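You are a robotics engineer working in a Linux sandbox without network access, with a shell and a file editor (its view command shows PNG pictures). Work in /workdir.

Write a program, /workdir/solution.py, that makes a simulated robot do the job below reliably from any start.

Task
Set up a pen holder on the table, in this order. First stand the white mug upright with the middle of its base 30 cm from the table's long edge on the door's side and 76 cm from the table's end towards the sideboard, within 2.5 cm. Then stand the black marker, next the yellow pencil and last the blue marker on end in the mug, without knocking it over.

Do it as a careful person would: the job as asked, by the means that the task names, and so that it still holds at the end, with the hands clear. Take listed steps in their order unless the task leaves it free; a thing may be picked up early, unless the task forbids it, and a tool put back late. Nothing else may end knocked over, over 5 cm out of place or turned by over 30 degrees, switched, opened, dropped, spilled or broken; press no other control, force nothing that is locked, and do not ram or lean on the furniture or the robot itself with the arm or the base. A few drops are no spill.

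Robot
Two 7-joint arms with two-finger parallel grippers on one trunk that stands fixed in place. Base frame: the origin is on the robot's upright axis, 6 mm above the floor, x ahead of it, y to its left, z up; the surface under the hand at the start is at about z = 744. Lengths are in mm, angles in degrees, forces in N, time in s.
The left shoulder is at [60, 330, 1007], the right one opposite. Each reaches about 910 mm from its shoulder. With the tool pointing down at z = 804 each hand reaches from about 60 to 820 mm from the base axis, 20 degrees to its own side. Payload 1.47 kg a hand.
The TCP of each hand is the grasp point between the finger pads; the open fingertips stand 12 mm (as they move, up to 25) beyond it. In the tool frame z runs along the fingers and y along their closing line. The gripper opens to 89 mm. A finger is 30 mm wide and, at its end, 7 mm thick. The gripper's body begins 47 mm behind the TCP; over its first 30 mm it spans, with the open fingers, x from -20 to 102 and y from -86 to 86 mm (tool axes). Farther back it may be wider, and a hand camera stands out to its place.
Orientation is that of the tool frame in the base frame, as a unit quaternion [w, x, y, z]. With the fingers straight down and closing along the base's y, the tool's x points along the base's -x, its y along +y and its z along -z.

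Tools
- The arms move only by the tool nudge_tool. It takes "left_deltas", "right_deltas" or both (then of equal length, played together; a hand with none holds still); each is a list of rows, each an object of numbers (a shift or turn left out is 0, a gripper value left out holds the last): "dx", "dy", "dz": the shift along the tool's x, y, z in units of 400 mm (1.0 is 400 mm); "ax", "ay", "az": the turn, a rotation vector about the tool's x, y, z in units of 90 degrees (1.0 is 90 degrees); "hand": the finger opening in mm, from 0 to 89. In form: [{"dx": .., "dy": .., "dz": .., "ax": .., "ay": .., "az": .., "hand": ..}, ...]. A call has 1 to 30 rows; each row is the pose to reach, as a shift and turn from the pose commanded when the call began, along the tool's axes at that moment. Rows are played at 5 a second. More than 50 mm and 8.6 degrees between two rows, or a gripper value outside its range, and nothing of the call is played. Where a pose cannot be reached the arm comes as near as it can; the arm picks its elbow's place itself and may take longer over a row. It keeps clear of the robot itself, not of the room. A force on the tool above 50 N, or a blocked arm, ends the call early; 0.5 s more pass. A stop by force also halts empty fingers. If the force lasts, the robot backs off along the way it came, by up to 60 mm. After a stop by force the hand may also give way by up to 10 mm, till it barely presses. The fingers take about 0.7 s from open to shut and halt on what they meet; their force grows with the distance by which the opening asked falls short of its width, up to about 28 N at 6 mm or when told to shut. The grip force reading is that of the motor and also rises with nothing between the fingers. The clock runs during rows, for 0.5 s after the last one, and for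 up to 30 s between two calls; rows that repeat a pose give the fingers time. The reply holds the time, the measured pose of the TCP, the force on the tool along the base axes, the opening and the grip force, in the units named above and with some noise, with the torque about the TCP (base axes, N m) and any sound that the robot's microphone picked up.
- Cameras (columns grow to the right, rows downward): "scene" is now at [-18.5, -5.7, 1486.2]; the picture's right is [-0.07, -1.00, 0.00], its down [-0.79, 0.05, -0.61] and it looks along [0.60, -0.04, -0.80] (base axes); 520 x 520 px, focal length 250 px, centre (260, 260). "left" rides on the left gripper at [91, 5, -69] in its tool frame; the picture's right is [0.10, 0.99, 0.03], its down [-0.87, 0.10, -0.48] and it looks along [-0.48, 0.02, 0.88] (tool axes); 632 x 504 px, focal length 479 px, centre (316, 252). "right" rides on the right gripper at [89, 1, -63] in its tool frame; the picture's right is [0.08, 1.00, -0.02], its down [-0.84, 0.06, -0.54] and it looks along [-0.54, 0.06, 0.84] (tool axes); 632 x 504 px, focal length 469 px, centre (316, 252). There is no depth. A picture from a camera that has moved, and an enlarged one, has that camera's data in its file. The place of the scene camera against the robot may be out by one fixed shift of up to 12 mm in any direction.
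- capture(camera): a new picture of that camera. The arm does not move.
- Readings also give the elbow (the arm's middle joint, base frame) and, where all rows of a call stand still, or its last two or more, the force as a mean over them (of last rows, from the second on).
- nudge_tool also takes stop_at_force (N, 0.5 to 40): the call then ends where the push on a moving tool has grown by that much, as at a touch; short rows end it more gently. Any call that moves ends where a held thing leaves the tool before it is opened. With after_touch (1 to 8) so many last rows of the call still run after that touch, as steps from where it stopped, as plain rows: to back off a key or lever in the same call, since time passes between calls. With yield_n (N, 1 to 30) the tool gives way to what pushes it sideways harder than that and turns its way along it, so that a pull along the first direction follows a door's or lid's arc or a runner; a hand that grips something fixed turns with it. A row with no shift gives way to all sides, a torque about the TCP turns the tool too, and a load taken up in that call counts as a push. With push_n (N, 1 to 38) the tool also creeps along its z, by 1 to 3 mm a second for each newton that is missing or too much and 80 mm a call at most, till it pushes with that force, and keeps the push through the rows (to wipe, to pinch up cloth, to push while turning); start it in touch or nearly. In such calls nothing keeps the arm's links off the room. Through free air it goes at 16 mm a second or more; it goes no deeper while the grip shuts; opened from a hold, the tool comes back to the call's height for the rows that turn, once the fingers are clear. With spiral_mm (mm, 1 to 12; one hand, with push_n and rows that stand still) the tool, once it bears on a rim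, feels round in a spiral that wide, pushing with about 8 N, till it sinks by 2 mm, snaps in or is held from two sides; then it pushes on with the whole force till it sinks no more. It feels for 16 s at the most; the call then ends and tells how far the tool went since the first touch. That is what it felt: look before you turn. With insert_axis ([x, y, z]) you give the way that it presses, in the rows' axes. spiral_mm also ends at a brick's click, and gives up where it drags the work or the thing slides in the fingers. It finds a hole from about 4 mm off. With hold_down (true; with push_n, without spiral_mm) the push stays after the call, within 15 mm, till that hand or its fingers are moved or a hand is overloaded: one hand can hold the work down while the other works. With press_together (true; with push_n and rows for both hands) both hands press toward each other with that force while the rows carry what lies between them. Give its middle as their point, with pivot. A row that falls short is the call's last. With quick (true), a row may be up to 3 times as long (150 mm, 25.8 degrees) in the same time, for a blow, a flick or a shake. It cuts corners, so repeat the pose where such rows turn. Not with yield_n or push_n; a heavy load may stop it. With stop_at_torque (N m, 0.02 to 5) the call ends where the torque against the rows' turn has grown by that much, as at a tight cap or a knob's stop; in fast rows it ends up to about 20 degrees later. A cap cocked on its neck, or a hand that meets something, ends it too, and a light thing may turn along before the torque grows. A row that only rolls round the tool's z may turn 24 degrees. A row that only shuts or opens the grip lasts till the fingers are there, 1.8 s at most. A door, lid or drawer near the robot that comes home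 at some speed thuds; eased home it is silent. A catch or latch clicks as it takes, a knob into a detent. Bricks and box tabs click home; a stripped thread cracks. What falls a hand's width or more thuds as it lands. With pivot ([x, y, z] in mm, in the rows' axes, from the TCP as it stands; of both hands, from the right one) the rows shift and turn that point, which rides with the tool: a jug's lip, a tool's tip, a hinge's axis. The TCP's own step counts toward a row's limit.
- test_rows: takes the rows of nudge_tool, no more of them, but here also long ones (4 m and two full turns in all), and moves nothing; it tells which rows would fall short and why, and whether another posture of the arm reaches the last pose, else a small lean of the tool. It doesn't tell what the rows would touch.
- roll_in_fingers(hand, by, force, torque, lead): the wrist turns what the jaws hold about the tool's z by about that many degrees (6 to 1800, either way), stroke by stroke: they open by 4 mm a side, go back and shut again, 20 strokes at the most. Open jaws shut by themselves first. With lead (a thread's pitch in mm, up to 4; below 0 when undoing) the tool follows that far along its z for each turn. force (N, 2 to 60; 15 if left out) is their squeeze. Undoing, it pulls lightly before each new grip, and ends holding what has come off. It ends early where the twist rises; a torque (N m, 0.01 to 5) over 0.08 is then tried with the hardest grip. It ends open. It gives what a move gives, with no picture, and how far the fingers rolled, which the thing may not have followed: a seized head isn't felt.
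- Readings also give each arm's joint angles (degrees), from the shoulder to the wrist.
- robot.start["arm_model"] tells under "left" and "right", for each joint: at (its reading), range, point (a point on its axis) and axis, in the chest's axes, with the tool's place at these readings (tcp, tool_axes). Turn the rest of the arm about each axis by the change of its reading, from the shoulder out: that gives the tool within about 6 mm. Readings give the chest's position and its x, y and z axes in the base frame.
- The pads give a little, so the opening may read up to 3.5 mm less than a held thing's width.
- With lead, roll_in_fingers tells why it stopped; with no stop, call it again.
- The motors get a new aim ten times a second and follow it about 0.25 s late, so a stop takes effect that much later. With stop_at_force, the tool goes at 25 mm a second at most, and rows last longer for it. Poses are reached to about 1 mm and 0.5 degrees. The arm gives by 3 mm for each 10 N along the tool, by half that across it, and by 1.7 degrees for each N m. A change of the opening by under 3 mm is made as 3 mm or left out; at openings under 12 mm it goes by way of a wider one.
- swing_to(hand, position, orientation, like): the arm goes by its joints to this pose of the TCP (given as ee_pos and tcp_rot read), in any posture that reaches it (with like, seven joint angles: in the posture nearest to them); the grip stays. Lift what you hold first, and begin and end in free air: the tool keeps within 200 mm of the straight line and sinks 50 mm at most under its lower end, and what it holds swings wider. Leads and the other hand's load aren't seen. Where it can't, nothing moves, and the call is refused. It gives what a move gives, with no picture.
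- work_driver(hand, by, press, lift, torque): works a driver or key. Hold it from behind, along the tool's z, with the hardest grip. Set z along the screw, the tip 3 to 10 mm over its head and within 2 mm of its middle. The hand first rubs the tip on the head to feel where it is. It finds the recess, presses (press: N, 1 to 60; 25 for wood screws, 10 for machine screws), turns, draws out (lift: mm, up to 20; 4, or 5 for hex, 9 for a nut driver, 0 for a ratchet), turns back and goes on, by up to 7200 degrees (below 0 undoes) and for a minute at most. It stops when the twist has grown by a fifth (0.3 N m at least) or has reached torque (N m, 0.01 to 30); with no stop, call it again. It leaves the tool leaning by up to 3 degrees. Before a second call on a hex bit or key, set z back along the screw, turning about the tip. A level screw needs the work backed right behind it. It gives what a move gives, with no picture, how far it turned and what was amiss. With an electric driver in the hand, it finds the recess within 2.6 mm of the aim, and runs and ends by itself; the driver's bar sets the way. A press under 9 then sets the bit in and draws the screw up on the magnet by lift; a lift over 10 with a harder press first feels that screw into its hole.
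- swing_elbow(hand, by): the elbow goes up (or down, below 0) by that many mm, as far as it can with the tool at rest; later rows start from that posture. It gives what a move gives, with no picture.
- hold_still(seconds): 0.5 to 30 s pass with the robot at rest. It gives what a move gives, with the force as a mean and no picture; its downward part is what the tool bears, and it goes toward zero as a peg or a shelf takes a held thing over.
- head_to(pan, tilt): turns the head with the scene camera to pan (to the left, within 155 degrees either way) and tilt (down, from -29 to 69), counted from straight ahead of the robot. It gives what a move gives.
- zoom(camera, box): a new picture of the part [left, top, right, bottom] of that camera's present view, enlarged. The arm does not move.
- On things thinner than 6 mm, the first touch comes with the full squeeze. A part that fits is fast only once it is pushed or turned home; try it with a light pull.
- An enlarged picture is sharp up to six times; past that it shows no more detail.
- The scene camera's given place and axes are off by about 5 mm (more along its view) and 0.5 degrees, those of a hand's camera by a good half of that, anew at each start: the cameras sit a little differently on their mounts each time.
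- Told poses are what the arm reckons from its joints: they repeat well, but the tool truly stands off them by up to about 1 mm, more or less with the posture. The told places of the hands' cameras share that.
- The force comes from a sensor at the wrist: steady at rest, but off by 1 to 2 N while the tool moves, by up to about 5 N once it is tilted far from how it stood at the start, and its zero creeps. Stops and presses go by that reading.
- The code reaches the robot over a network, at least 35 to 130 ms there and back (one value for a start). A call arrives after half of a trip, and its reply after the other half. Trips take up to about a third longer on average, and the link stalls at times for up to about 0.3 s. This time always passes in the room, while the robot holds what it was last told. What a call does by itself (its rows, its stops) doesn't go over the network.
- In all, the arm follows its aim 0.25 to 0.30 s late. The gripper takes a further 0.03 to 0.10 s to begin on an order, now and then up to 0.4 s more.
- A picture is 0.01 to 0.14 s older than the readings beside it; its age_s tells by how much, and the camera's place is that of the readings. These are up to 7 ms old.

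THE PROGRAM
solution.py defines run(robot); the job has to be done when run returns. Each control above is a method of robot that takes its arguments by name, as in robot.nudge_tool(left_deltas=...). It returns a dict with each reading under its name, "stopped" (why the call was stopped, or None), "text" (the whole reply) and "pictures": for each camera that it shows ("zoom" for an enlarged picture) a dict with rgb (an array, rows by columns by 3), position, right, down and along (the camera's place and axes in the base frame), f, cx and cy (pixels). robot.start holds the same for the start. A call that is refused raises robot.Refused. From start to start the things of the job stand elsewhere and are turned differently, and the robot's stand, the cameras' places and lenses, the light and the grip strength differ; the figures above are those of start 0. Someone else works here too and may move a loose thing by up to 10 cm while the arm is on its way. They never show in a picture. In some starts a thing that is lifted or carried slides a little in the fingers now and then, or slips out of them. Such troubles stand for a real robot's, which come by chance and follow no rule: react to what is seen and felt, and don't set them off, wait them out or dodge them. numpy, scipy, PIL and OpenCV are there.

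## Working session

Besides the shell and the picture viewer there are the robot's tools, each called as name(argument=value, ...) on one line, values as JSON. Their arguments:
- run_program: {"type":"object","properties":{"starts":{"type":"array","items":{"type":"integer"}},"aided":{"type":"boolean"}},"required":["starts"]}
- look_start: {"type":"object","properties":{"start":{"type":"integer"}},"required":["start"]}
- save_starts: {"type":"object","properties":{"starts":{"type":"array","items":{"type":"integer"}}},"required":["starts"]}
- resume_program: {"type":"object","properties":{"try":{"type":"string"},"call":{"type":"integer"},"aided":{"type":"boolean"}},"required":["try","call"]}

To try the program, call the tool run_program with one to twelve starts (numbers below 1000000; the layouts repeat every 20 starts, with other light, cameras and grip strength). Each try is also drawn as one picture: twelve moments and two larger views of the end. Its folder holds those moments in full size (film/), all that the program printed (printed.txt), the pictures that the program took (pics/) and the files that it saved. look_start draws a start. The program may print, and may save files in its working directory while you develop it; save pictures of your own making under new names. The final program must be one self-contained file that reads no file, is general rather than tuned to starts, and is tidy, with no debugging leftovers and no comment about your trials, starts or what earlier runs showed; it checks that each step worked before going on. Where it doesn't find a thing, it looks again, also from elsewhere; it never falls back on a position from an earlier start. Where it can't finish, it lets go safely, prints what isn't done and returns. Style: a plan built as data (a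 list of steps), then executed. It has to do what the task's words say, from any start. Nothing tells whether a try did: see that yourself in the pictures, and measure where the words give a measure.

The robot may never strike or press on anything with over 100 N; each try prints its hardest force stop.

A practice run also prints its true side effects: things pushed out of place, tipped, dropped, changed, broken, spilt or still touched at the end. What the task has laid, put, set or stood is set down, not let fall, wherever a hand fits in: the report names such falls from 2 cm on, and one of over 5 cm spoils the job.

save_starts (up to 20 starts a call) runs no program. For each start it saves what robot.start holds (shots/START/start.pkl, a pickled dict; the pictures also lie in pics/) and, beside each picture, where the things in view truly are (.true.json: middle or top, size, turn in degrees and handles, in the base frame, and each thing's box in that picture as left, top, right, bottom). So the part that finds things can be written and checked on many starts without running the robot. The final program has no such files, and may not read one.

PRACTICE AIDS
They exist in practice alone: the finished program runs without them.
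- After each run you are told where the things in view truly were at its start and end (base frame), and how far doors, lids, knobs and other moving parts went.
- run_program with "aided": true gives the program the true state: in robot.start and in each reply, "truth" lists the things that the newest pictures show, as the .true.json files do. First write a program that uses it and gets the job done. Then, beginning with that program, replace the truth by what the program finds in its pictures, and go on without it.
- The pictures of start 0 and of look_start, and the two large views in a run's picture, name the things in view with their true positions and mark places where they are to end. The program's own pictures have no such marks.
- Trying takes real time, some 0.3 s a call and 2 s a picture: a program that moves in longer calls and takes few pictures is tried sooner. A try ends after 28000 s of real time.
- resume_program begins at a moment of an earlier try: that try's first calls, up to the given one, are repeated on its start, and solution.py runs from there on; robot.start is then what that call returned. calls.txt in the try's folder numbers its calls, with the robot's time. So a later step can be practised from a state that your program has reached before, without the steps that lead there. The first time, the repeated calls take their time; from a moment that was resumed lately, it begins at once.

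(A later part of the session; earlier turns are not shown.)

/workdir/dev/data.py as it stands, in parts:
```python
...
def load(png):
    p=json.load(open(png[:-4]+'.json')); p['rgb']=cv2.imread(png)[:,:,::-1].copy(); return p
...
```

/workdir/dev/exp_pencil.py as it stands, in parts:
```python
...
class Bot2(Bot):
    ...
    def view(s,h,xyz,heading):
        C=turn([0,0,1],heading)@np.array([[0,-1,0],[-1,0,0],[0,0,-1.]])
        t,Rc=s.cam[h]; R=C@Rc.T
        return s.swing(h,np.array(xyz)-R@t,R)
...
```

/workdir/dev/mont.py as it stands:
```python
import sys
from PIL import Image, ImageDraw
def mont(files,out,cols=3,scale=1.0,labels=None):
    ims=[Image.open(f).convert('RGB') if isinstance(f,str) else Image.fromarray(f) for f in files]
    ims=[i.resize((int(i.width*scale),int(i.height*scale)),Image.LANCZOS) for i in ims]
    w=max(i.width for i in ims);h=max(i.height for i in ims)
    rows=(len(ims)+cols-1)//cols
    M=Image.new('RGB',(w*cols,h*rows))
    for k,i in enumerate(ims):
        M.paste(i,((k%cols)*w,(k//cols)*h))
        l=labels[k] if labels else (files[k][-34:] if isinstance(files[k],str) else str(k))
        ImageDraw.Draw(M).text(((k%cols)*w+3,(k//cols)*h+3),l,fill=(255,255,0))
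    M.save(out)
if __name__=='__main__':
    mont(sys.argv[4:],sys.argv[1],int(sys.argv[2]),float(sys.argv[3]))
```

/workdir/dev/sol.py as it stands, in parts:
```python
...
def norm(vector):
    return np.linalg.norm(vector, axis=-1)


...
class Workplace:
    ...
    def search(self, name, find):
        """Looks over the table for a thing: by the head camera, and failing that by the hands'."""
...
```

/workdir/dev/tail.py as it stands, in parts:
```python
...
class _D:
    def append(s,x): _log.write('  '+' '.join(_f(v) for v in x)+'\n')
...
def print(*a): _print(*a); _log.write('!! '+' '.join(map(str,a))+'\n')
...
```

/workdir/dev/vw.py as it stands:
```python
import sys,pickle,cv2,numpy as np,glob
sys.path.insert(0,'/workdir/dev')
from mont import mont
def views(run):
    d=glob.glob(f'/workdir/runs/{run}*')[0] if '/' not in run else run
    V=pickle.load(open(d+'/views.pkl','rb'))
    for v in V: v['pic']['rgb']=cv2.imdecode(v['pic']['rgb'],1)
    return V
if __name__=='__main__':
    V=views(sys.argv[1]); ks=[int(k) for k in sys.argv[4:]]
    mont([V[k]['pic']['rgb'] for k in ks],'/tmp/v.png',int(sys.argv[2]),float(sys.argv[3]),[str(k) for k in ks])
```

View /tmp/v.png

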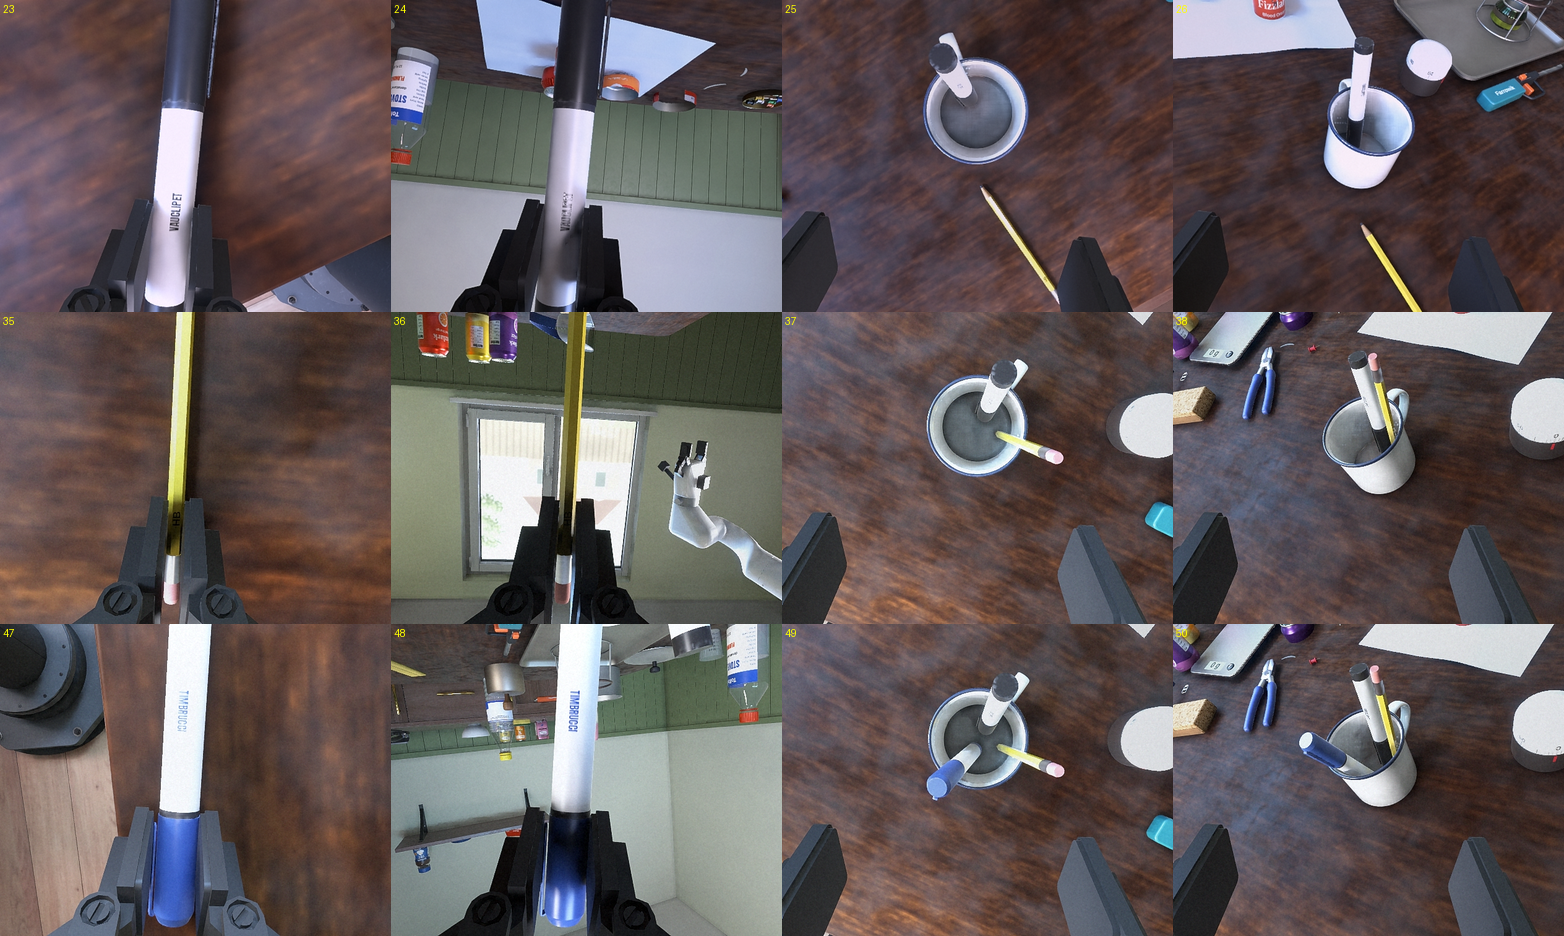

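run_program(starts=[1,2,3,4,5,6,7], aided=true)

```text
start 1: the program ran to its end; ended at 307 s after 187 calls; force stops 0; side effects: none; picture: runs/010_start1/film.png
truly, at the start (base frame, mm): enamel mug middle [584.0, -281.0, 787.0], turned 8.0 degrees; table top top [857.0, -148.0, 747.0], turned -97.0 degrees; marker pen middle [477.0, 144.0, 756.0], turned 83.0 degrees; pencil middle [621.0, 145.0, 751.0], turned 25.0 degrees; marker pen middle [556.0, -24.0, 756.0], turned 171.0 degrees
truly, at the end (base frame, mm): enamel mug middle [702.0, -131.0, 787.0], turned 3.0 degrees; table top top [857.0, -148.0, 747.0], turned -97.0 degrees; marker pen middle [715.0, -131.0, 818.0], turned 2.0 degrees; pencil middle [684.0, -167.0, 836.0], turned 91.0 degrees; marker pen middle [658.0, -131.0, 818.0], turned 180.0 degrees; ruler middle [465.0, -604.0, 748.0], turned -97.0 degrees; lid middle [655.0, -828.0, 957.0], turned -87.0 degrees
truly, parts that move: lighter trigger slides from 0 (shut) to 8 (open) mm: -0 at the start, -0 to -0 on the way, -0 at the end; lighter gas slide slides from 0 (shut) to 12 (open) mm: 0.1 at the start, 0.1 to 0.1 on the way, 0.1 at the end; dial turns from 0 (shut) to 355 (open) degrees: 0 at the start, 0 to 0 on the way, 0 at the end; red strip turns from 0 (shut) to -41 (open) degrees: 1.1 at the start, 1.1 to 1.1 on the way, 1.1 at the end; red strip turns from 0 (shut) to -41 (open) degrees: 1.1 at the start, 1.1 to 1.1 on the way, 1.1 at the end; red strip turns from 0 (shut) to -41 (open) degrees: 0.7 at the start, 0.7 to 0.7 on the way, 0.7 at the end; red strip turns from 0 (shut) to -41 (open) degrees: 0.5 at the start, 0.5 to 0.5 on the way, 0.5 at the end; red strip turns from 0 (shut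) to -41 (open) degrees: 0.3 at the start, 0.3 to 0.3 on the way, 0.3 at the end

start 2: the program ran to its end; ended at 336 s after 208 calls; force stops 0; side effects: none; picture: runs/010_start2/film.png
truly, at the start (base frame, mm): enamel mug middle [632.0, -214.0, 793.0], turned 9.0 degrees; table top top [885.0, 16.0, 754.0], turned -87.0 degrees; marker pen middle [525.0, 35.0, 763.0], turned 118.0 degrees; pencil middle [793.0, 251.0, 757.0], turned -175.0 degrees; marker pen middle [486.0, -173.0, 763.0], turned -36.0 degrees; ruler middle [565.0, -541.0, 755.0], turned -90.0 degrees; pliers middle [741.0, 305.0, 761.0], turned -2.0 degrees
truly, at the end (base frame, mm): enamel mug middle [735.0, 5.0, 793.0], turned 4.0 degrees; table top top [885.0, 16.0, 754.0], turned -87.0 degrees; marker pen middle [748.0, 7.0, 825.0], turned 165.0 degrees; pencil middle [718.0, -32.0, 843.0], turned -76.0 degrees; marker pen middle [693.0, 8.0, 825.0], turned 0.0 degrees; ruler middle [565.0, -541.0, 755.0], turned -90.0 degrees
truly, parts that move: dial turns from 0 (shut) to 355 (open) degrees: 0 at the start, 0 to 0 on the way, 0 at the end; lighter trigger slides from 0 (shut) to 8 (open) mm: -0 at the start, -0 to -0 on the way, -0 at the end; lighter gas slide slides from 0 (shut) to 12 (open) mm: 0.1 at the start, 0.1 to 0.1 on the way, 0.1 at the end; red strip turns from 0 (shut) to -41 (open) degrees: -0.2 at the start, -0.3 to -0.2 on the way, -0.3 at the end; red strip turns from 0 (shut) to -41 (open) degrees: -0.2 at the start, -0.2 to -0.2 on the way, -0.2 at the end; red strip turns from 0 (shut) to -41 (open) degrees: -0.3 at the start, -0.3 to -0.3 on the way, -0.3 at the end; red strip turns from 0 (shut) to -41 (open) degrees: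 0.1 at the start, 0.1 to 0.1 on the way, 0.1 at the end; red strip turns from 0 (shut) to -41 (open) degrees: -0.2 at the start, -0.2 to -0.2 on the way, -0.2 at the end
stand the mug on its place: the mug is not in the fingers

start 3: the program ran to its end; ended at 330 s after 212 calls; force stops 0; side effects: none; picture: runs/010_start3/film.png
truly, at the start (base frame, mm): enamel mug middle [415.0, -98.0, 796.0], turned -8.0 degrees; table top top [814.0, -24.0, 756.0], turned -92.0 degrees; marker pen middle [615.0, 155.0, 766.0], turned 1.0 degrees; pencil middle [479.0, 220.0, 760.0], turned 166.0 degrees; marker pen middle [516.0, 40.0, 766.0], turned -45.0 degrees; sanding block middle [637.0, 438.0, 771.0], turned -43.0 degrees
truly, at the end (base frame, mm): enamel mug middle [662.0, -23.0, 796.0], turned -16.0 degrees; table top top [814.0, -24.0, 756.0], turned -92.0 degrees; marker pen middle [671.0, -16.0, 828.0], turned -4.0 degrees; pencil middle [648.0, -56.0, 845.0], turned -92.0 degrees; marker pen middle [622.0, -18.0, 828.0], turned -9.0 degrees; ruler middle [464.0, -514.0, 758.0], turned -92.0 degrees; lid middle [673.0, -721.0, 966.0], turned -82.0 degrees; safety goggles middle [648.0, 638.0, 796.0], turned -75.0 degrees
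truly, parts that move: lighter trigger slides from 0 (shut) to 8 (open) mm: -0 at the start, -0 to -0 on the way, -0 at the end; lighter gas slide slides from 0 (shut) to 12 (open) mm: 0.1 at the start, 0.1 to 0.1 on the way, 0.1 at the end; dial turns from 0 (shut) to 355 (open) degrees: 0 at the start, 0 to 0 on the way, 0 at the end; red strip turns from 0 (shut) to -41 (open) degrees: -0.2 at the start, -0.2 to -0.2 on the way, -0.2 at the end; red strip turns from 0 (shut) to -41 (open) degrees: -0.3 at the start, -0.3 to -0.3 on the way, -0.3 at the end; red strip turns from 0 (shut) to -41 (open) degrees: 0.1 at the start, 0.1 to 0.1 on the way, 0.1 at the end; red strip turns from 0 (shut) to -41 (open) degrees: -0.2 at the start, -0.2 to -0.2 on the way, -0.2 at the end; red strip turns from 0 (shut) to -41 (open) degrees: -0.2 at the start, -0.2 to -0.2 on the way, -0.2 at the end
stand the yellow pencil in the mug: the yellow pencil is not in the fingers

start 4: the program ran to its end; ended at 327 s after 208 calls; force stops 0; side effects: none; picture: runs/010_start4/film.png
truly, at the start (base frame, mm): enamel mug middle [478.0, -205.0, 787.0], turned 21.0 degrees; table top top [865.0, 128.0, 747.0], turned -84.0 degrees; marker pen middle [486.0, 461.0, 756.0], turned 21.0 degrees; pencil middle [613.0, 440.0, 751.0], turned -77.0 degrees; marker pen middle [505.0, 105.0, 756.0], turned -5.0 degrees
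truly, at the end (base frame, mm): enamel mug middle [707.0, 119.0, 787.0], turned 25.0 degrees; table top top [865.0, 128.0, 747.0], turned -84.0 degrees; marker pen middle [721.0, 115.0, 819.0], turned -165.0 degrees; pencil middle [692.0, 77.0, 836.0], turned 83.0 degrees; marker pen middle [666.0, 112.0, 819.0], turned 3.0 degrees; safety goggles middle [631.0, 721.0, 785.0], turned -55.0 degrees
truly, parts that move: lighter trigger slides from 0 (shut) to 8 (open) mm: -0 at the start, -0 to -0 on the way, -0 at the end; lighter gas slide slides from 0 (shut) to 12 (open) mm: 0.1 at the start, 0.1 to 0.1 on the way, 0.1 at the end; dial turns from 0 (shut) to 355 (open) degrees: 0 at the start, 0 to 0 on the way, 0 at the end; red strip turns from 0 (shut) to -41 (open) degrees: -0.3 at the start, -0.3 to -0.3 on the way, -0.3 at the end; red strip turns from 0 (shut) to -41 (open) degrees: -0.2 at the start, -0.2 to -0.2 on the way, -0.2 at the end; red strip turns from 0 (shut) to -41 (open) degrees: 0.1 at the start, 0.1 to 0.1 on the way, 0.1 at the end; red strip turns from 0 (shut) to -41 (open) degrees: -0.2 at the start, -0.2 to -0.2 on the way, -0.2 at the end; red strip turns from 0 (shut) to -41 (open) degrees: -0.2 at the start, -0.2 to -0.2 on the way, -0.2 at the end
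stand the mug on its place: the mug stands beside its place

start 5: the program ran to its end; ended at 290 s after 183 calls; force stops 0; side effects: none; picture: runs/010_start5/film.png
truly, at the start (base frame, mm): enamel mug middle [565.0, -303.0, 793.0], turned -10.0 degrees; table top top [846.0, -138.0, 753.0], turned -96.0 degrees; marker pen middle [416.0, -63.0, 762.0], turned 76.0 degrees; pencil middle [598.0, 256.0, 757.0], turned 13.0 degrees; marker pen middle [446.0, -366.0, 762.0], turned -102.0 degrees
truly, at the end (base frame, mm): enamel mug middle [701.0, -137.0, 793.0], turned -15.0 degrees; table top top [846.0, -138.0, 753.0], turned -96.0 degrees; marker pen middle [714.0, -125.0, 824.0], turned -146.0 degrees; pencil middle [665.0, -149.0, 823.0], turned 5.0 degrees; marker pen middle [661.0, -123.0, 823.0], turned 138.0 degrees; ruler middle [489.0, -560.0, 754.0], turned -123.0 degrees; snuffer cup middle [578.0, -725.0, 801.0], turned -67.0 degrees
truly, parts that move: lighter trigger slides from 0 (shut) to 8 (open) mm: -0 at the start, -0 to -0 on the way, -0 at the end; lighter gas slide slides from 0 (shut) to 12 (open) mm: 0.1 at the start, 0.1 to 0.1 on the way, 0.1 at the end; dial turns from 0 (shut) to 355 (open) degrees: 0 at the start, 0 to 0 on the way, 0 at the end; red strip turns from 0 (shut) to -41 (open) degrees: 1.1 at the start, 1.1 to 1.1 on the way, 1.1 at the end; red strip turns from 0 (shut) to -41 (open) degrees: 1.1 at the start, 1.1 to 1.1 on the way, 1.1 at the end; red strip turns from 0 (shut) to -41 (open) degrees: 1.1 at the start, 1.1 to 1.1 on the way, 1.1 at the end; red strip turns from 0 (shut) to -41 (open) degrees: 0.7 at the start, 0.7 to 0.7 on the way, 0.7 at the end; red strip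 turns from 0 (shut) to -41 (open) degrees: 0.5 at the start, 0.5 to 0.5 on the way, 0.5 at the end

start 6: the program ran to its end; ended at 289 s after 181 calls; force stops 0; side effects: none; picture: runs/010_start6/film.png
truly, at the start (base frame, mm): enamel mug middle [484.0, -226.0, 795.0], turned 23.0 degrees; table top top [823.0, 68.0, 755.0], turned -86.0 degrees; marker pen middle [554.0, 152.0, 764.0], turned -89.0 degrees; pencil middle [437.0, 79.0, 759.0], turned 146.0 degrees; marker pen middle [598.0, -181.0, 764.0], turned 101.0 degrees
truly, at the end (base frame, mm): enamel mug middle [666.0, 56.0, 795.0], turned 24.0 degrees; table top top [823.0, 68.0, 755.0], turned -86.0 degrees; marker pen middle [642.0, 62.0, 815.0], turned 94.0 degrees; pencil middle [631.0, 34.0, 825.0], turned -168.0 degrees; marker pen middle [633.0, -66.0, 763.0], turned -171.0 degrees; ruler middle [460.0, -472.0, 756.0], turned -86.0 degrees; safety goggles middle [627.0, 696.0, 790.0], turned -71.0 degrees
truly, parts that move: dial turns from 0 (shut) to 355 (open) degrees: 0 at the start, 0 to 0 on the way, 0 at the end; lighter trigger slides from 0 (shut) to 8 (open) mm: -0 at the start, -0 to -0 on the way, -0 at the end; red strip turns from 0 (shut) to -41 (open) degrees: -0.3 at the start, -0.3 to -0.3 on the way, -0.3 at the end; red strip turns from 0 (shut) to -41 (open) degrees: -0.2 at the start, -0.2 to -0.2 on the way, -0.2 at the end; red strip turns from 0 (shut) to -41 (open) degrees: 0.1 at the start, 0.1 to 0.1 on the way, 0.1 at the end; red strip turns from 0 (shut) to -41 (open) degrees: -0.2 at the start, -0.2 to -0.2 on the way, -0.2 at the end; red strip turns from 0 (shut) to -41 (open) degrees: -0.2 at the start, -0.2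 to -0.2 on the way, -0.2 at the end; red strip turns from 0 (shut) to -40 (open) degrees: -0 at the start, -0 to -0 on the way, -0 at the end

start 7: the program ran to its end; ended at 333 s after 209 calls; force stops 0; side effects: none; picture: runs/010_start7/film.png
truly, at the start (base frame, mm): enamel mug middle [448.0, -322.0, 784.0], turned 7.0 degrees; table top top [809.0, -39.0, 744.0], turned -90.0 degrees; marker pen middle [407.0, 240.0, 753.0], turned -12.0 degrees; pencil middle [539.0, 311.0, 747.0], turned -57.0 degrees; marker pen middle [445.0, -75.0, 753.0], turned 19.0 degrees; sanding block middle [651.0, 409.0, 759.0], turned -50.0 degrees
truly, at the end (base frame, mm): enamel mug middle [656.0, -46.0, 784.0], turned 8.0 degrees; table top top [809.0, -39.0, 744.0], turned -90.0 degrees; marker pen middle [669.0, -51.0, 815.0], turned -180.0 degrees; pencil middle [630.0, -68.0, 811.0], turned 58.0 degrees; marker pen middle [615.0, -47.0, 815.0], turned 1.0 degrees; ruler middle [475.0, -539.0, 745.0], turned -90.0 degrees; safety goggles middle [622.0, 620.0, 778.0], turned -53.0 degrees; lid middle [690.0, -739.0, 954.0], turned -80.0 degrees
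truly, parts that move: dial turns from 0 (shut) to 355 (open) degrees: 0 at the start, 0 to 0 on the way, 0 at the end; lighter trigger slides from 0 (shut) to 8 (open) mm: -0 at the start, -0 to -0 on the way, -0 at the end; lighter gas slide slides from 0 (shut) to 12 (open) mm: 0.1 at the start, 0.1 to 0.1 on the way, 0.1 at the end; red strip turns from 0 (shut) to -41 (open) degrees: -0.3 at the start, -0.3 to -0.3 on the way, -0.3 at the end; red strip turns from 0 (shut) to -41 (open) degrees: -0.2 at the start, -0.2 to -0.2 on the way, -0.2 at the end; red strip turns from 0 (shut) to -41 (open) degrees: 0.1 at the start, 0.1 to 0.1 on the way, 0.1 at the end; red strip turns from 0 (shut) to -41 (open) degrees: -0.2 at the start, -0.2 to -0.2 on the way, -0.2 at the end; red strip turns from 0 (shut) to -41 (open) degrees: -0.2 at the start, -0.2 to -0.2 on the way, -0.2 at the end
stand the mug on its place: the mug stands beside its place
```

```bash
cd /workdir && cat > dev/lg.sh <<'E'
#!/bin/bash
# lg.sh run from to : compact log between call numbers
awk -v a=$2 -v b=$3 '/^[0-9]+ t/{n=$1} n>=a&&n<=b' /workdir/runs/$1/log.txt | grep -v -E '^  (bar|cap|mug |pencil|muggrip|pengrip|insert|best|route)' | sed -E 's/ q\[[^]]*\]//; s/nudge_tool/N/; s/swing_to/S/; s/, /,/g' | cut -c1-200
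E
chmod +x dev/lg.sh; for s in 1 2 3 4 5 6 7; do echo == $s; awk '/^[0-9]+ t/{n=$1} /^  (held|inmug|touch|floor)|END|POSTURE|!!/{printf "%s:%s; ", n, $0}' runs/010_start$s/log.txt | tr -s ' '; echo; done
```

```text
== 1
76: touch [ 0. 0.1 -0.8]; 78: held view19; 84: held view20; 87: floor [ 0.1 -0.2 1.9]; 98: inmug view21 view22; 119: touch [ 0. 0. -0.6]; 121: held view31; 128: held view32; 131: floor [ 0. -0.3 -0.7]; 142: inmug view33 view34; 162: touch [-0. 0.7 -0.5]; 164: held view43; 170: held view44; 173: floor [-0. -0.4 -1.9]; 185: inmug view45 view46; 187:END goal [ 691.6 -125.8 747.6] mug [ 687. -131. 747.6] cpu 15; 
== 2
41:!! stand the mug on its place: the mug is not in the fingers; 96: touch [ 0.5 -0.2 -0.9]; 98: held view23; 104: held view24; 107: floor [ 0.4 -0.2 1.6]; 118: inmug view25 view26; 138: touch [0.5 0.5 0. ]; 140: held view35; 146: held view36; 149: floor [ 0.3 -0.2 2.2]; 159: inmug view37 view38; 179: touch [-0.2 0.6 -0.6]; 181: held view47; 188: held view48; 191: floor [ 0.1 -0.1 1.9]; 205: inmug view49 view50; 208:END goal [718. 10.8 753.8] mug [718.7 7.8 753.8] cpu 17; 
== 3
74: touch [-0.1 0.1 -0.3]; 76: held view19; 83: held view20; 86: floor [ 0.5 -0.5 3.5]; 96: inmug view21 view22; 115: touch [0.4 0.6 0.3]; 117: held view31; 119:!! stand the yellow pencil in the mug: the yellow pencil is not in the fingers; 140: touch [-0.3 0.1 0. ]; 142: held view40; 148: held view41; 151: floor [-0.2 -0.2 2.1]; 165: inmug view42 view43; 185: touch [ 0.4 0.6 -0.5]; 187: held view52; 194: held view53; 197: floor [0.2 0.3 3.2]; 209: inmug view54 view55; 212:END goal [651.6 -18.6 756.9] mug [649.5 -17.5 756.9] cpu 18; 
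== 4
52:!! stand the mug on its place: the mug stands beside its place; 98: touch [ 0.7 -0.1 -0.5]; 100: held view23; 106: held view24; 109: floor [ 0.1 -0.2 3.2]; 119: inmug view25 view26; 138: touch [ 0.4 -0.1 -0.1]; 140: held view35; 146: held view36; 149: floor [ 0.1 -0.6 -0.6]; 159: inmug view37 view38; 180: touch [ 0.3 -0. -1. ]; 182: held view47; 189: held view48; 192: floor [-0.6 0.1 1.2]; 205: inmug view49 view50; 208:END goal [696.6 108.3 747.6] mug [691.3 111.1 747.6] cpu 19; 
== 5
73: touch [ 0.3 0.5 -0.7]; 75: held view19; 82: held view20; 85: floor [ 0.9 0.6 -0.2]; 95: inmug view21 view22; 116: touch [ 0.4 0.2 -0.2]; 118: held view31; 125: held view32; 128: floor [ 0.5 -0. -5. ]; 139: inmug view33 view34; 159: touch [ 0.7 0.3 -0.6]; 161: held view43; 167: held view44; 170: floor [-0.3 -0.1 -3.7]; 181: inmug view45 view46; 183:END goal [ 685.8 -127.9 753.3] mug [ 691.8 -136.1 753.3] cpu 15; 
== 6
70: touch [ 0.1 0.6 -0.5]; 72: held view19; 78: held view20; 81: floor [ 0.2 -0.3 0.3]; 91: inmug view21 view22; 111: touch [-0.3 -0.1 0.2]; 113: held view31; 119: held view32; 122: floor [-0. 0.3 2.5]; 134: inmug view33 view34; 154: touch [ 0.3 0.4 -0.2]; 156: held view43; 163: held view44; 166: floor [ 0. 0.3 -8.2]; 179: inmug view45 view46; 181:END goal [658.7 56.2 754.9] mug [653.5 48.7 754.9] cpu 16; 
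== 7
52:!! stand the mug on its place: the mug stands beside its place; 98: touch [-0.1 -0.2 -0.5]; 100: held view23; 107: held view24; 110: floor [-0.6 -0.2 4.7]; 120: inmug view25 view26; 142: touch [ 0.2 -0. 0.2]; 144: held view35; 150: held view36; 153: floor [ 0.6 0.2 -1.5]; 163: inmug view37 view38; 184: touch [-0.4 0.2 -0.3]; 186: held view47; 192: held view48; 195: floor [ 0.1 -0. 3.4]; 206: inmug view49 view50; 209:END goal [643.8 -43.1 743.7] mug [641.6 -48.2 743.7] cpu 19; 
```

```bash
cd /workdir; dev/lg.sh 010_start2 35 48; echo; dev/lg.sh 010_start3 113 126; echo; dev/lg.sh 010_start4 36 52 | grep -v ' S '; echo;  dev/lg.sh 010_start6 153 176
```

```text
35 t61.7 S left [382.1,320.5,1009.0] w31.5 F[0.3,-0.1,0.3]
36 t64.0 S left [484.6,41.3,955.1] w31.5 F[0.5,0.0,0.3]
37 t66.0 S left [586.1,-238.5,899.6] w31.5 F[0.1,0.0,0.0]
38 t66.0 capture  left view9 TRUE ena[632,-214,793]y9h80 mar[525,35,763]y118h19 pen[793,251,757]y-175h8 mar[486,-173,763]y-36h19
39 t67.5 N left [585.2,-244.8,870.5] w31.5 F[0.0,0.1,0.0]
40 t71.1 N left [584.0,-246.7,827.4] w31.5 F[0.3,0.1,0.6]
41 t72.8 N left [584.4,-246.7,827.5] w0.0 F[-0.1,0.0,0.0]
!! stand the mug on its place: the mug is not in the fingers
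42 t74.2 N left [584.4,-246.7,827.5] w24.8 F[0.2,0.1,0.0]
43 t76.6 N left [584.0,-247.0,927.4] w24.8 F[0.1,0.1,-0.2]
44 t78.9 S left [482.7,35.9,973.2] w24.8 F[0.3,0.1,0.2]
45 t80.4 S left [381.1,318.4,1018.7] w24.8 F[0.4,0.1,0.3]
46 t82.5 S left [279.6,600.2,1064.1] w24.8 F[0.3,0.0,0.0]
47 t84.9 S right [423.9,-407.9,1024.3] w88.9 F[0.7,0.0,0.3]
48 t86.3 S right [566.4,-217.8,984.5] w88.9 F[0.9,-0.9,0.6]

113 t176.9 capture  right view30 TRUE ena[662,-23,796]y-16h80 mar[671,-16,828]y-10h136 pen[479,220,760]y166h8 mar[516,40,766]y-45h19
  track 0.90 [0. 0. 0.] False
114 t178.6 N right [416.6,235.2,796.2] w24.8 F[0.1,0.2,-0.3]
115 t181.6 N right [417.6,236.6,786.1] w24.8 F[0.1,-0.4,0.5] STOP touch
  touch [0.4 0.6 0.3]
116 t183.0 N right [417.6,236.5,786.1] w7.6 F[0.1,-0.1,-0.1]
117 t183.0 capture  right view31 TRUE ena[662,-23,796]y-16h80 mar[671,-16,828]y-10h136 pen[480,221,760]y166h8 mar[516,40,766]y-45h19
  held view31
118 t184.8 N right [417.2,235.6,830.5] w7.6 F[0.4,-0.2,0.0]
119 t186.8 S right [417.8,234.6,908.7] w0.0 F[0.4,-0.1,0.1] STOP stopped (right hand): the held thing left the tool; the commanded pose is now the measured one
!! stand the yellow pencil in the mug: the yellow pencil is not in the fingers
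120 t188.8 S right [371.4,-44.1,961.3] w0.0 F[0.3,-0.1,-0.4]
121 t190.5 S right [325.7,-322.0,1014.0] w0.0 F[0.3,0.1,-0.2]
122 t192.7 S right [280.1,-600.5,1067.1] w0.0 F[0.4,0.3,-0.1]
123 t192.7 capture  scene view32 TRUE ena[662,-23,796]y-16h80 mar[671,-16,828]y-10h136 pen[451,235,760]y170h11 mar[516,40,766]y-45h19
124 t192.7 zoom  zoom view33 TRUE ena[662,-23,796]y-16h80 mar[671,-16,828]y-10h136 pen[451,235,760]y170h11 mar[516,40,766]y-45h19
125 t192.7 zoom  zoom view34 TRUE ena[662,-23,796]y-16h80 mar[671,-16,828]y-10h136 pen[451,235,760]y170h11 mar[516,40,766]y-45h19
126 t192.7 zoom  zoom view35 TRUE ena[662,-23,796]y-16h80 mar[671,-16,828]y-10h136 pen[451,235,760]y170h11 mar[516,40,766]y-45h19

39 t64.8 capture  left view9 TRUE ena[478,-205,787]y21h80 mar[486,461,756]y21h18 pen[613,440,751]y-77h8 mar[505,105,756]y-5h18
40 t66.0 N left [426.7,-233.9,863.7] w31.9 F[-0.2,0.7,-0.2]
41 t68.8 N left [426.7,-234.8,822.5] w31.9 F[-0.1,0.5,-0.2]
42 t70.4 N left [427.7,-235.2,825.4] w10.3 F[0.3,1.1,2.9]
43 t71.8 N left [425.3,-233.9,850.0] w9.6 F[-0.4,0.5,-1.6]
44 t75.0 N left [545.5,-74.9,852.3] w9.6 F[-0.2,0.4,-1.6]
45 t78.2 N left [662.7,87.2,853.9] w9.6 F[-0.3,0.5,-1.5]
46 t80.2 N left [661.5,87.0,834.5] w9.6 F[0.0,0.4,-1.4]
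47 t82.2 N left [662.6,86.5,828.6] w9.6 F[0.6,0.7,0.5] STOP touch
48 t83.6 N left [662.6,86.4,828.7] w31.9 F[-0.1,0.8,0.1]
49 t85.2 N left [662.1,86.6,898.7] w31.9 F[-0.1,0.8,-0.3]
51 t88.7 N left [646.7,128.2,983.6] w88.8 F[0.5,0.0,-0.6]
52 t88.7 capture  left view10 TRUE ena[704,108,787]y21h80 mar[486,461,756]y21h18 pen[613,440,751]y-77h8 mar[505,105,756]y-5h18
!! stand the mug on its place: the mug stands beside its place

153 t239.1 N right [586.2,-139.5,793.2] w35.6 F[0.3,0.0,0.2]
154 t241.9 N right [586.5,-139.0,783.6] w35.6 F[0.5,-0.1,0.6] STOP touch
  touch [ 0.3  0.4 -0.2]
155 t243.4 N right [586.6,-138.9,784.1] w20.0 F[0.7,0.1,1.8]
156 t243.4 capture  right view43 TRUE ena[667,56,795]y23h80 mar[681,48,827]y1h137 pen[655,15,844]y-97h171 mar[596,-182,764]y101h18
  held view43
157 t245.1 N right [585.5,-139.8,827.8] w20.0 F[0.2,-0.4,-0.2]
158 t247.3 S right [585.1,-139.5,958.0] w20.0 F[0.4,-0.1,-0.1]
159 t249.6 S right [591.9,-71.8,1007.5] w20.0 F[0.6,-0.1,-0.1]
160 t251.6 S right [598.4,-4.1,1057.6] w20.0 F[0.5,-0.2,0.4]
161 t253.6 S right [604.5,63.5,1106.8] w19.6 F[0.4,-0.3,-0.2]
162 t254.8 S right [604.6,62.8,977.0] w19.6 F[0.9,-0.3,-0.5]
163 t254.8 capture  right view44 TRUE ena[667,56,795]y23h80 mar[681,48,827]y1h137 pen[655,15,844]y-97h171 mar[663,1,986]y133h34
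  held view44
164 t255.9 N right [604.7,63.4,962.4] w19.6 F[0.4,0.1,0.0]
165 t262.4 N right [604.1,63.5,876.7] w19.6 F[0.4,-0.4,0.1]
166 t266.7 N right [604.6,63.6,858.8] w19.6 F[0.7,-0.1,0.8] STOP touch
  floor [ 0.   0.3 -8.2]
167 t268.1 N right [604.6,63.6,858.8] w27.2 F[0.6,-0.2,0.2]
168 t270.1 N right [570.9,94.5,878.9] w27.6 F[0.5,0.0,-0.2]
169 t271.5 N right [556.1,107.9,959.0] w27.2 F[0.6,-0.3,-0.2]
170 t272.6 S right [556.0,108.3,998.3] w27.2 F[0.7,0.0,0.1]
171 t274.7 S right [609.8,6.9,1037.2] w27.2 F[0.4,0.0,0.2]
172 t275.7 S right [609.9,6.8,998.0] w27.6 F[0.5,0.3,0.8]
173 t277.5 N right [609.5,6.6,997.5] w88.8 F[0.5,0.0,0.7]
174 t277.5 capture  right view45 TRUE ena[666,56,795]y24h80 mar[642,62,815]y94h121 pen[631,34,825]y-168h134 mar[633,-66,763]y-171h28
175 t279.2 S right [609.9,6.7,1036.5] w88.8 F[0.5,-0.2,0.7]
176 t281.3 S right [568.2,-39.9,1013.3] w88.8 F[0.8,0.0,0.5]
```

```bash
cd /workdir && python3 dev/vw.py 010_start6 4 0.62 19 20 21 22 31 32 33 34 43 44 45 46
```

```text
(no output)
```

View /tmp/v.png

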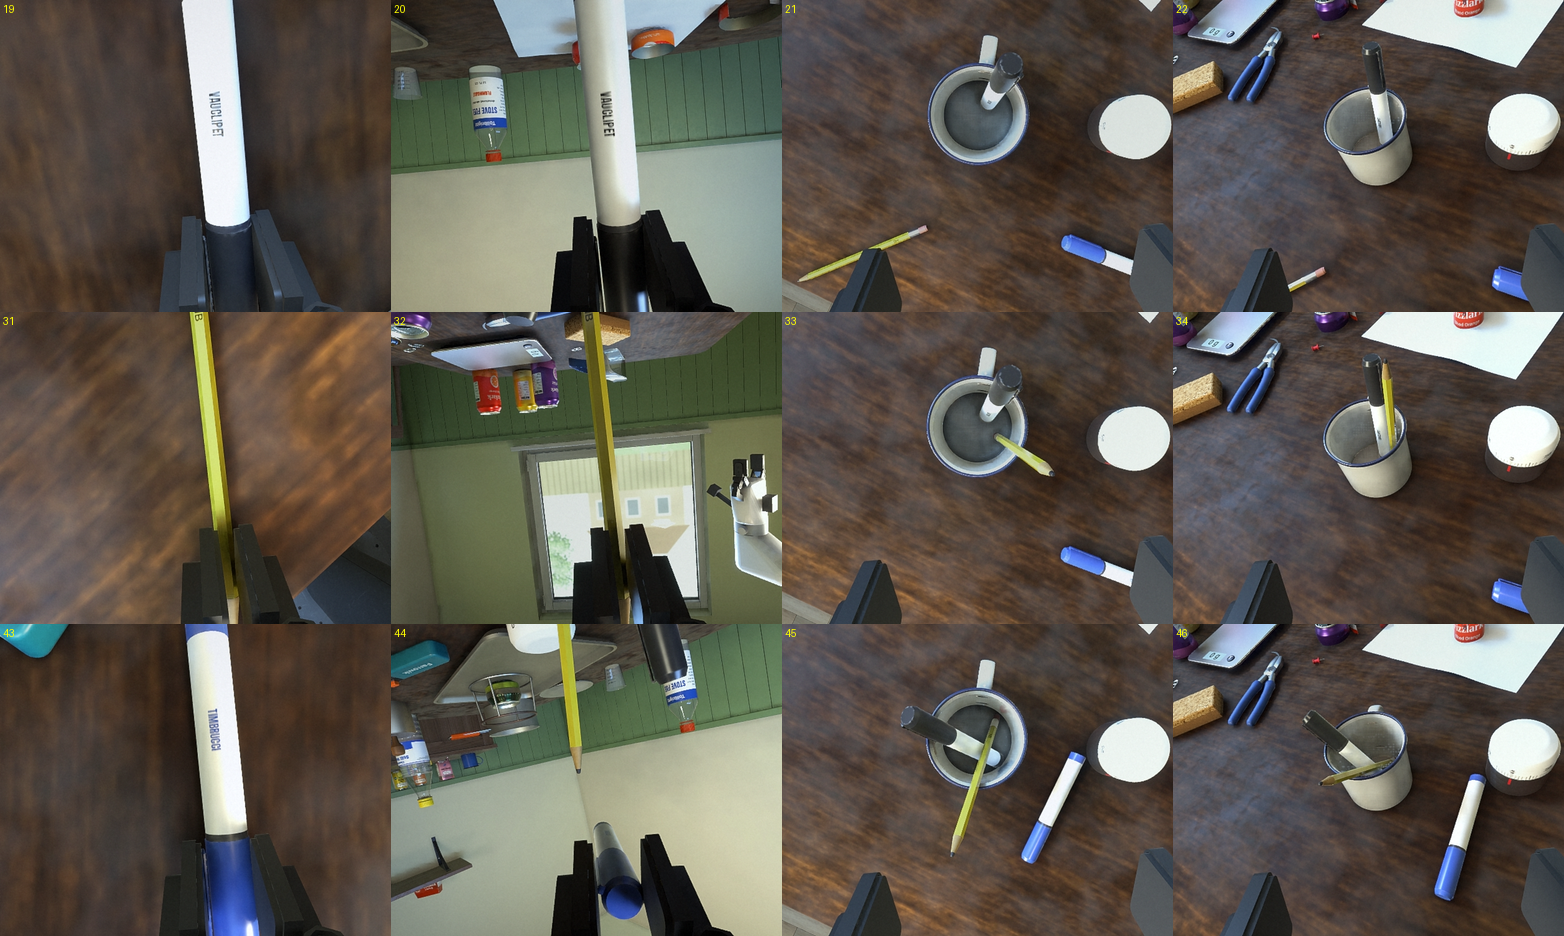

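```bash
cd /workdir && cat > dev/held.py <<'E'
import sys,glob,pickle,numpy as np
from scipy.spatial.transform import Rotation as R
np.set_printoptions(precision=1,suppress=True)
for d in sorted(sum((glob.glob(f'/workdir/runs/{a}*') for a in sys.argv[1:]),[])):
    V=pickle.load(open(d+'/views.pkl','rb')); out=[]; last=None
    for k,v in enumerate(V):
        for h,l in v['loads'].items():
            if l and l['name']!='mug' and v['truth']:
                r=v['read']; A=R.from_quat(np.roll(r[h+'_tcp_rot'],-1)).as_matrix(); p=np.array(r[h+'_ee_pos'])
                mid=(l['foot']+l['top'])/2
                t=min((t for t in v['truth'] if t['name']!='enamel mug'),key=lambda t:np.linalg.norm(np.array(t['centre'])-p-A@mid))
                c=(np.array(t['centre'])-p)@A-mid
                u=(l['foot']-l['top']); u/=np.linalg.norm(u); n=np.array([-u[2],0,u[0]])
                out.append(f"{k}:{l['name'][:3]} w{r[h+'_gripper_width']} a{c@u:.1f} n{c@n:.1f} y{c[1]:.1f}")
    print(d[-10:],' | '.join(out))
print(t)
E
python3 dev/held.py 009 010; python3 - <<'E'
import json
for s in range(20):
    T=json.load(open(f'/workdir/shots/{s}/pics/000_scene.true.json'))['things']
    print(s,[t['size'] for t in (T[0],*T[2:5])],end='; ' if s%2==0 else '\n')
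E
```

```text
009_start0 23:bla w16.8 a-1.7 n1.0 y1.2 | 24:bla w16.8 a-1.7 n1.2 y1.5 | 35:yel w7.6 a-4.6 n1.0 y-0.2 | 36:yel w7.6 a-3.0 n-0.8 y0.2 | 47:blu w19.9 a-3.7 n1.0 y-1.2 | 48:blu w19.9 a-0.1 n0.3 y-0.2
010_start1 19:bla w20.0 a1.1 n0.3 y-0.9 | 20:bla w20.0 a1.4 n-0.1 y-0.5 | 31:yel w7.6 a-0.1 n0.3 y-0.8 | 32:yel w7.6 a0.8 n0.7 y-0.7 | 43:blu w20.0 a-2.0 n0.3 y-0.1 | 44:blu w20.0 a-2.0 n0.2 y0.1
010_start2 23:bla w16.8 a1.0 n-0.5 y2.1 | 24:bla w16.8 a0.6 n0.4 y1.9 | 35:yel w7.7 a2.3 n0.5 y-1.6 | 36:yel w7.7 a2.7 n0.7 y-2.9 | 47:blu w16.8 a2.3 n-0.5 y0.9 | 48:blu w16.8 a0.8 n0.5 y1.2
010_start3 19:bla w16.9 a0.3 n-0.4 y2.3 | 20:bla w16.9 a2.5 n4.1 y0.8 | 31:yel w7.6 a1.7 n0.6 y0.3 | 40:yel w6.8 a2.4 n-0.4 y-1.1 | 41:yel w6.8 a3.3 n0.2 y-0.5 | 52:blu w16.9 a-0.3 n-0.4 y1.9 | 53:blu w16.9 a3.1 n2.2 y1.3
010_start4 23:bla w16.8 a2.2 n0.3 y1.1 | 24:bla w16.8 a2.2 n-0.4 y1.5 | 35:yel w7.6 a0.1 n0.3 y-1.2 | 36:yel w7.6 a1.2 n-0.6 y-0.9 | 47:blu w16.8 a1.7 n0.3 y1.4 | 48:blu w16.8 a0.7 n1.0 y1.1
010_start5 19:bla w16.8 a-0.8 n-0.0 y1.0 | 20:bla w16.8 a-0.8 n-0.0 y0.5 | 31:yel w7.6 a-4.7 n-0.0 y1.3 | 32:yel w7.6 a-4.1 n-0.5 y0.5 | 43:blu w20.1 a-4.4 n-0.0 y0.0 | 44:blu w20.1 a-4.5 n-0.5 y-1.1
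010_start6 19:bla w20.0 a-1.6 n-0.4 y-0.8 | 20:bla w20.0 a0.3 n-1.0 y-1.0 | 31:yel w7.6 a2.6 n-0.4 y-0.8 | 32:yel w7.2 a4.0 n-1.3 y-0.5 | 43:blu w20.0 a-0.7 n-0.4 y-0.9 | 44:blu w19.6 a-43.3 n65.0 y-2.0
010_start7 23:bla w16.7 a1.1 n-0.6 y0.8 | 24:bla w16.7 a3.2 n-0.1 y2.6 | 35:yel w7.6 a-0.8 n0.4 y-0.1 | 36:yel w7.6 a0.4 n1.7 y0.9 | 47:blu w16.7 a2.2 n-0.6 y1.1 | 48:blu w16.7 a2.7 n-0.1 y1.5
{'name': 'marker pen', 'centre': [616.0, -48.0, 922.0], 'size': [135.0, 20.0, 18.0], 'yaw': 1.0, 'tilt': 90, 'foot_top_z': [853.0, 990.0]}
0 [[118.0, 86.0, 80.0], [135.0, 20.0, 18.0], [172.0, 8.0, 8.0], [135.0, 20.0, 18.0]]; 1 [[118.0, 86.0, 80.0], [135.0, 20.0, 18.0], [172.0, 8.0, 8.0], [135.0, 20.0, 18.0]]
2 [[118.0, 86.0, 80.0], [135.0, 20.0, 18.0], [172.0, 8.0, 8.0], [135.0, 20.0, 18.0]]; 3 [[118.0, 86.0, 80.0], [135.0, 20.0, 18.0], [172.0, 8.0, 8.0], [135.0, 20.0, 18.0]]
4 [[118.0, 86.0, 80.0], [135.0, 20.0, 18.0], [172.0, 8.0, 8.0], [135.0, 20.0, 18.0]]; 5 [[118.0, 86.0, 80.0], [135.0, 20.0, 18.0], [172.0, 8.0, 8.0], [135.0, 20.0, 18.0]]
6 [[118.0, 86.0, 80.0], [135.0, 20.0, 18.0], [172.0, 8.0, 8.0], [135.0, 20.0, 18.0]]; 7 [[118.0, 86.0, 80.0], [135.0, 20.0, 18.0], [172.0, 8.0, 8.0], [135.0, 20.0, 18.0]]
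8 [[118.0, 86.0, 80.0], [135.0, 20.0, 18.0], [172.0, 8.0, 8.0], [135.0, 20.0, 18.0]]; 9 [[118.0, 86.0, 80.0], [135.0, 20.0, 18.0], [172.0, 8.0, 8.0], [135.0, 20.0, 18.0]]
10 [[118.0, 86.0, 80.0], [135.0, 20.0, 18.0], [172.0, 8.0, 8.0], [135.0, 20.0, 18.0]]; 11 [[118.0, 86.0, 80.0], [135.0, 20.0, 18.0], [172.0, 8.0, 8.0], [135.0, 20.0, 18.0]]
12 [[118.0, 86.0, 80.0], [135.0, 20.0, 18.0], [172.0, 8.0, 8.0], [135.0, 20.0, 18.0]]; 13 [[118.0, 86.0, 80.0], [135.0, 20.0, 18.0], [172.0, 8.0, 8.0], [135.0, 20.0, 18.0]]
14 [[118.0, 86.0, 80.0], [135.0, 20.0, 18.0], [172.0, 8.0, 8.0], [135.0, 20.0, 18.0]]; 15 [[118.0, 86.0, 80.0], [135.0, 20.0, 18.0], [172.0, 8.0, 8.0], [135.0, 20.0, 18.0]]
16 [[118.0, 86.0, 80.0], [135.0, 20.0, 18.0], [172.0, 8.0, 8.0], [135.0, 20.0, 18.0]]; 17 [[118.0, 86.0, 80.0], [135.0, 20.0, 18.0], [172.0, 8.0, 8.0], [135.0, 20.0, 18.0]]
18 [[118.0, 86.0, 80.0], [135.0, 20.0, 18.0], [172.0, 8.0, 8.0], [135.0, 20.0, 18.0]]; 19 [[118.0, 86.0, 80.0], [135.0, 20.0, 18.0], [172.0, 8.0, 8.0], [135.0, 20.0, 18.0]]
```

```bash
cd /workdir && cat > dev/sumr.py <<'E'
import sys,glob,pickle,re,numpy as np
sys.path.insert(0,'/workdir/dev')
np.set_printoptions(precision=1,suppress=True)
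hv=lambda a:np.array([np.cos(np.radians(a)),np.sin(np.radians(a)),0])
for d in sorted(sum((glob.glob(f'/workdir/runs/{a}*') for a in sys.argv[1:]),[])):
    V=pickle.load(open(d+'/views.pkl','rb')); L=open(d+'/log.txt').read(); out=[]
    for k in re.findall(r'inmug view(\d+)',L):
        v=V[int(k)]; m=[t for t in v['truth'] if t['name']=='enamel mug'][0]; ax=np.array(m['centre'])-16*hv(m['yaw'])
        s=f"[{v['cam'][0]} err{(V[int(k)+1]['mug']-ax)[:2]}"
        for t in v['truth']:
            if t is not m and t['centre'][2]>v['z']+30:
                c=np.array(t['centre'])-ax; s+=f" {t['name'][0]}:h{t['foot_top_z'][1]-t['foot_top_z'][0]:.0f} r{np.hypot(*c[:2]):.0f} az{np.degrees(np.arctan2(c[1],c[0])):.0f}"
        out.append(s+']')
    print(d[-7:],' '.join(out))
E
python3 dev/sumr.py 009 010
```

```text
_start0 [l err[ 2.4 -2.6] m:h136 r29 az-1] [r err[ 3.5 -0.2] m:h136 r29 az-1 p:h171 r36 az-84] [r err[ 3.6 -0.3] m:h136 r29 az-1 p:h171 r36 az-84 m:h137 r28 az166]
_start1 [l err[-2.  -1.3] m:h135 r29 az-1] [l err[-2.9 -1. ] m:h135 r29 az2 p:h171 r35 az-93] [r err[1.  0.8] m:h135 r29 az2 p:h171 r35 az-93 m:h137 r28 az178]
_start2 [r err[-0.1  4.1] m:h136 r29 az11] [l err[ 0.8 -2.8] m:h137 r29 az6 p:h172 r36 az-92] [r err[-0.4  3.9] m:h137 r29 az6 p:h172 r36 az-92 m:h137 r26 az171]
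_start3 [l err[1.3 1.9] m:h136 r24 az6] [r err[2.7 1. ] m:h136 r25 az6 p:h170 r37 az-88] [r err[2.9 1.1] m:h136 r25 az6 p:h170 r37 az-88 m:h138 r25 az179]
_start4 [l err[-2.3 -3. ] m:h137 r29 az-3] [l err[-2.  -2.6] m:h135 r29 az4 p:h172 r35 az-91] [r err[-1.2 -1.1] m:h135 r29 az6 p:h171 r35 az-91 m:h138 r27 az-179]
_start5 [r err[ 6.2 -3.3] m:h137 r29 az-4] [l err[4.8 0.3] m:h138 r30 az15 p:h137 r26 az-142] [r err[ 6.2 -3.3] m:h138 r30 az15 p:h137 r26 az-142 m:h136 r26 az158]
_start6 [r err[ 1.4 -1. ] m:h137 r29 az-3] [r err[ 1.5 -0.7] m:h137 r29 az-3 p:h171 r35 az-86] [r err[ 2.1 -0.8] m:h121 r16 az127 p:h134 r26 az-143]
_start7 [r err[ 2.8 -4.7] m:h137 r28 az-4] [l err[ 1.1 -0.2] m:h136 r28 az-4 p:h132 r23 az-119] [l err[1.5 0.1] m:h136 r29 az-5 p:h132 r22 az-117 m:h137 r25 az177]
```

```bash
cd /workdir && python3 - <<'E'
import sys,glob,pickle,re,numpy as np
hv=lambda a:np.array([np.cos(np.radians(a)),np.sin(np.radians(a)),0])
np.set_printoptions(precision=1,suppress=True)
for d in sorted(glob.glob('runs/009*')+glob.glob('runs/010*')):
    L=open(d+'/log.txt').read().split('\n')
    arr=lambda s:np.array(eval(s))
    mug=None;pend=None;grab=None
    for l in L:
        m=re.search(r'ena(\[.*?\])y(-?\d+)',l)
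        if m:
            mug=arr(m[1])-16*hv(float(m[2]))
            if pend is not None: print(d[-7:],'pick off',np.hypot(*grab[:2]).round(1),'put off',np.hypot(*(pend-mug)[:2]).round(1),(pend-mug)[:2],grab[:2]); pend=None;grab=None
        m=re.search(r'nudge_tool \w+ (\[.*?\]) w([\d.]+)',l)
        if m:
            if 9<float(m[2])<11.5:
                if grab is None: grab=prev-mug
                pend=arr(m[1])
            prev=arr(m[1])
E
```

```text
_start0 pick off 42.5 put off 34.4 [-20.9 -27.3] [-22.4 -36.1]
_start1 pick off 41.4 put off 33.0 [-27.  -18.9] [-34.1 -23.6]
_start2 pick off 37.1 put off 34.7 [ 11.2 -32.8] [ 12.1 -35.1]
_start3 pick off 39.0 put off 32.9 [-32.6   4.3] [-39.    2.3]
_start4 pick off 43.6 put off 30.8 [-26.5 -15.8] [-36.4 -24.1]
_start4 pick off 45.2 put off 34.4 [-22.1  26.4] [-28.5  35.1]
_start5 pick off 37.2 put off 32.1 [-26.9 -17.4] [-29.6 -22.5]
_start6 pick off 39.7 put off 31.5 [-27.8 -14.8] [-34.  -20.4]
_start7 pick off 41.2 put off 200.0 [-133.1 -149.4] [-37.3 -17.6]
_start7 pick off 41.3 put off 33.1 [-20.6 -26. ] [-25.5 -32.5]
```

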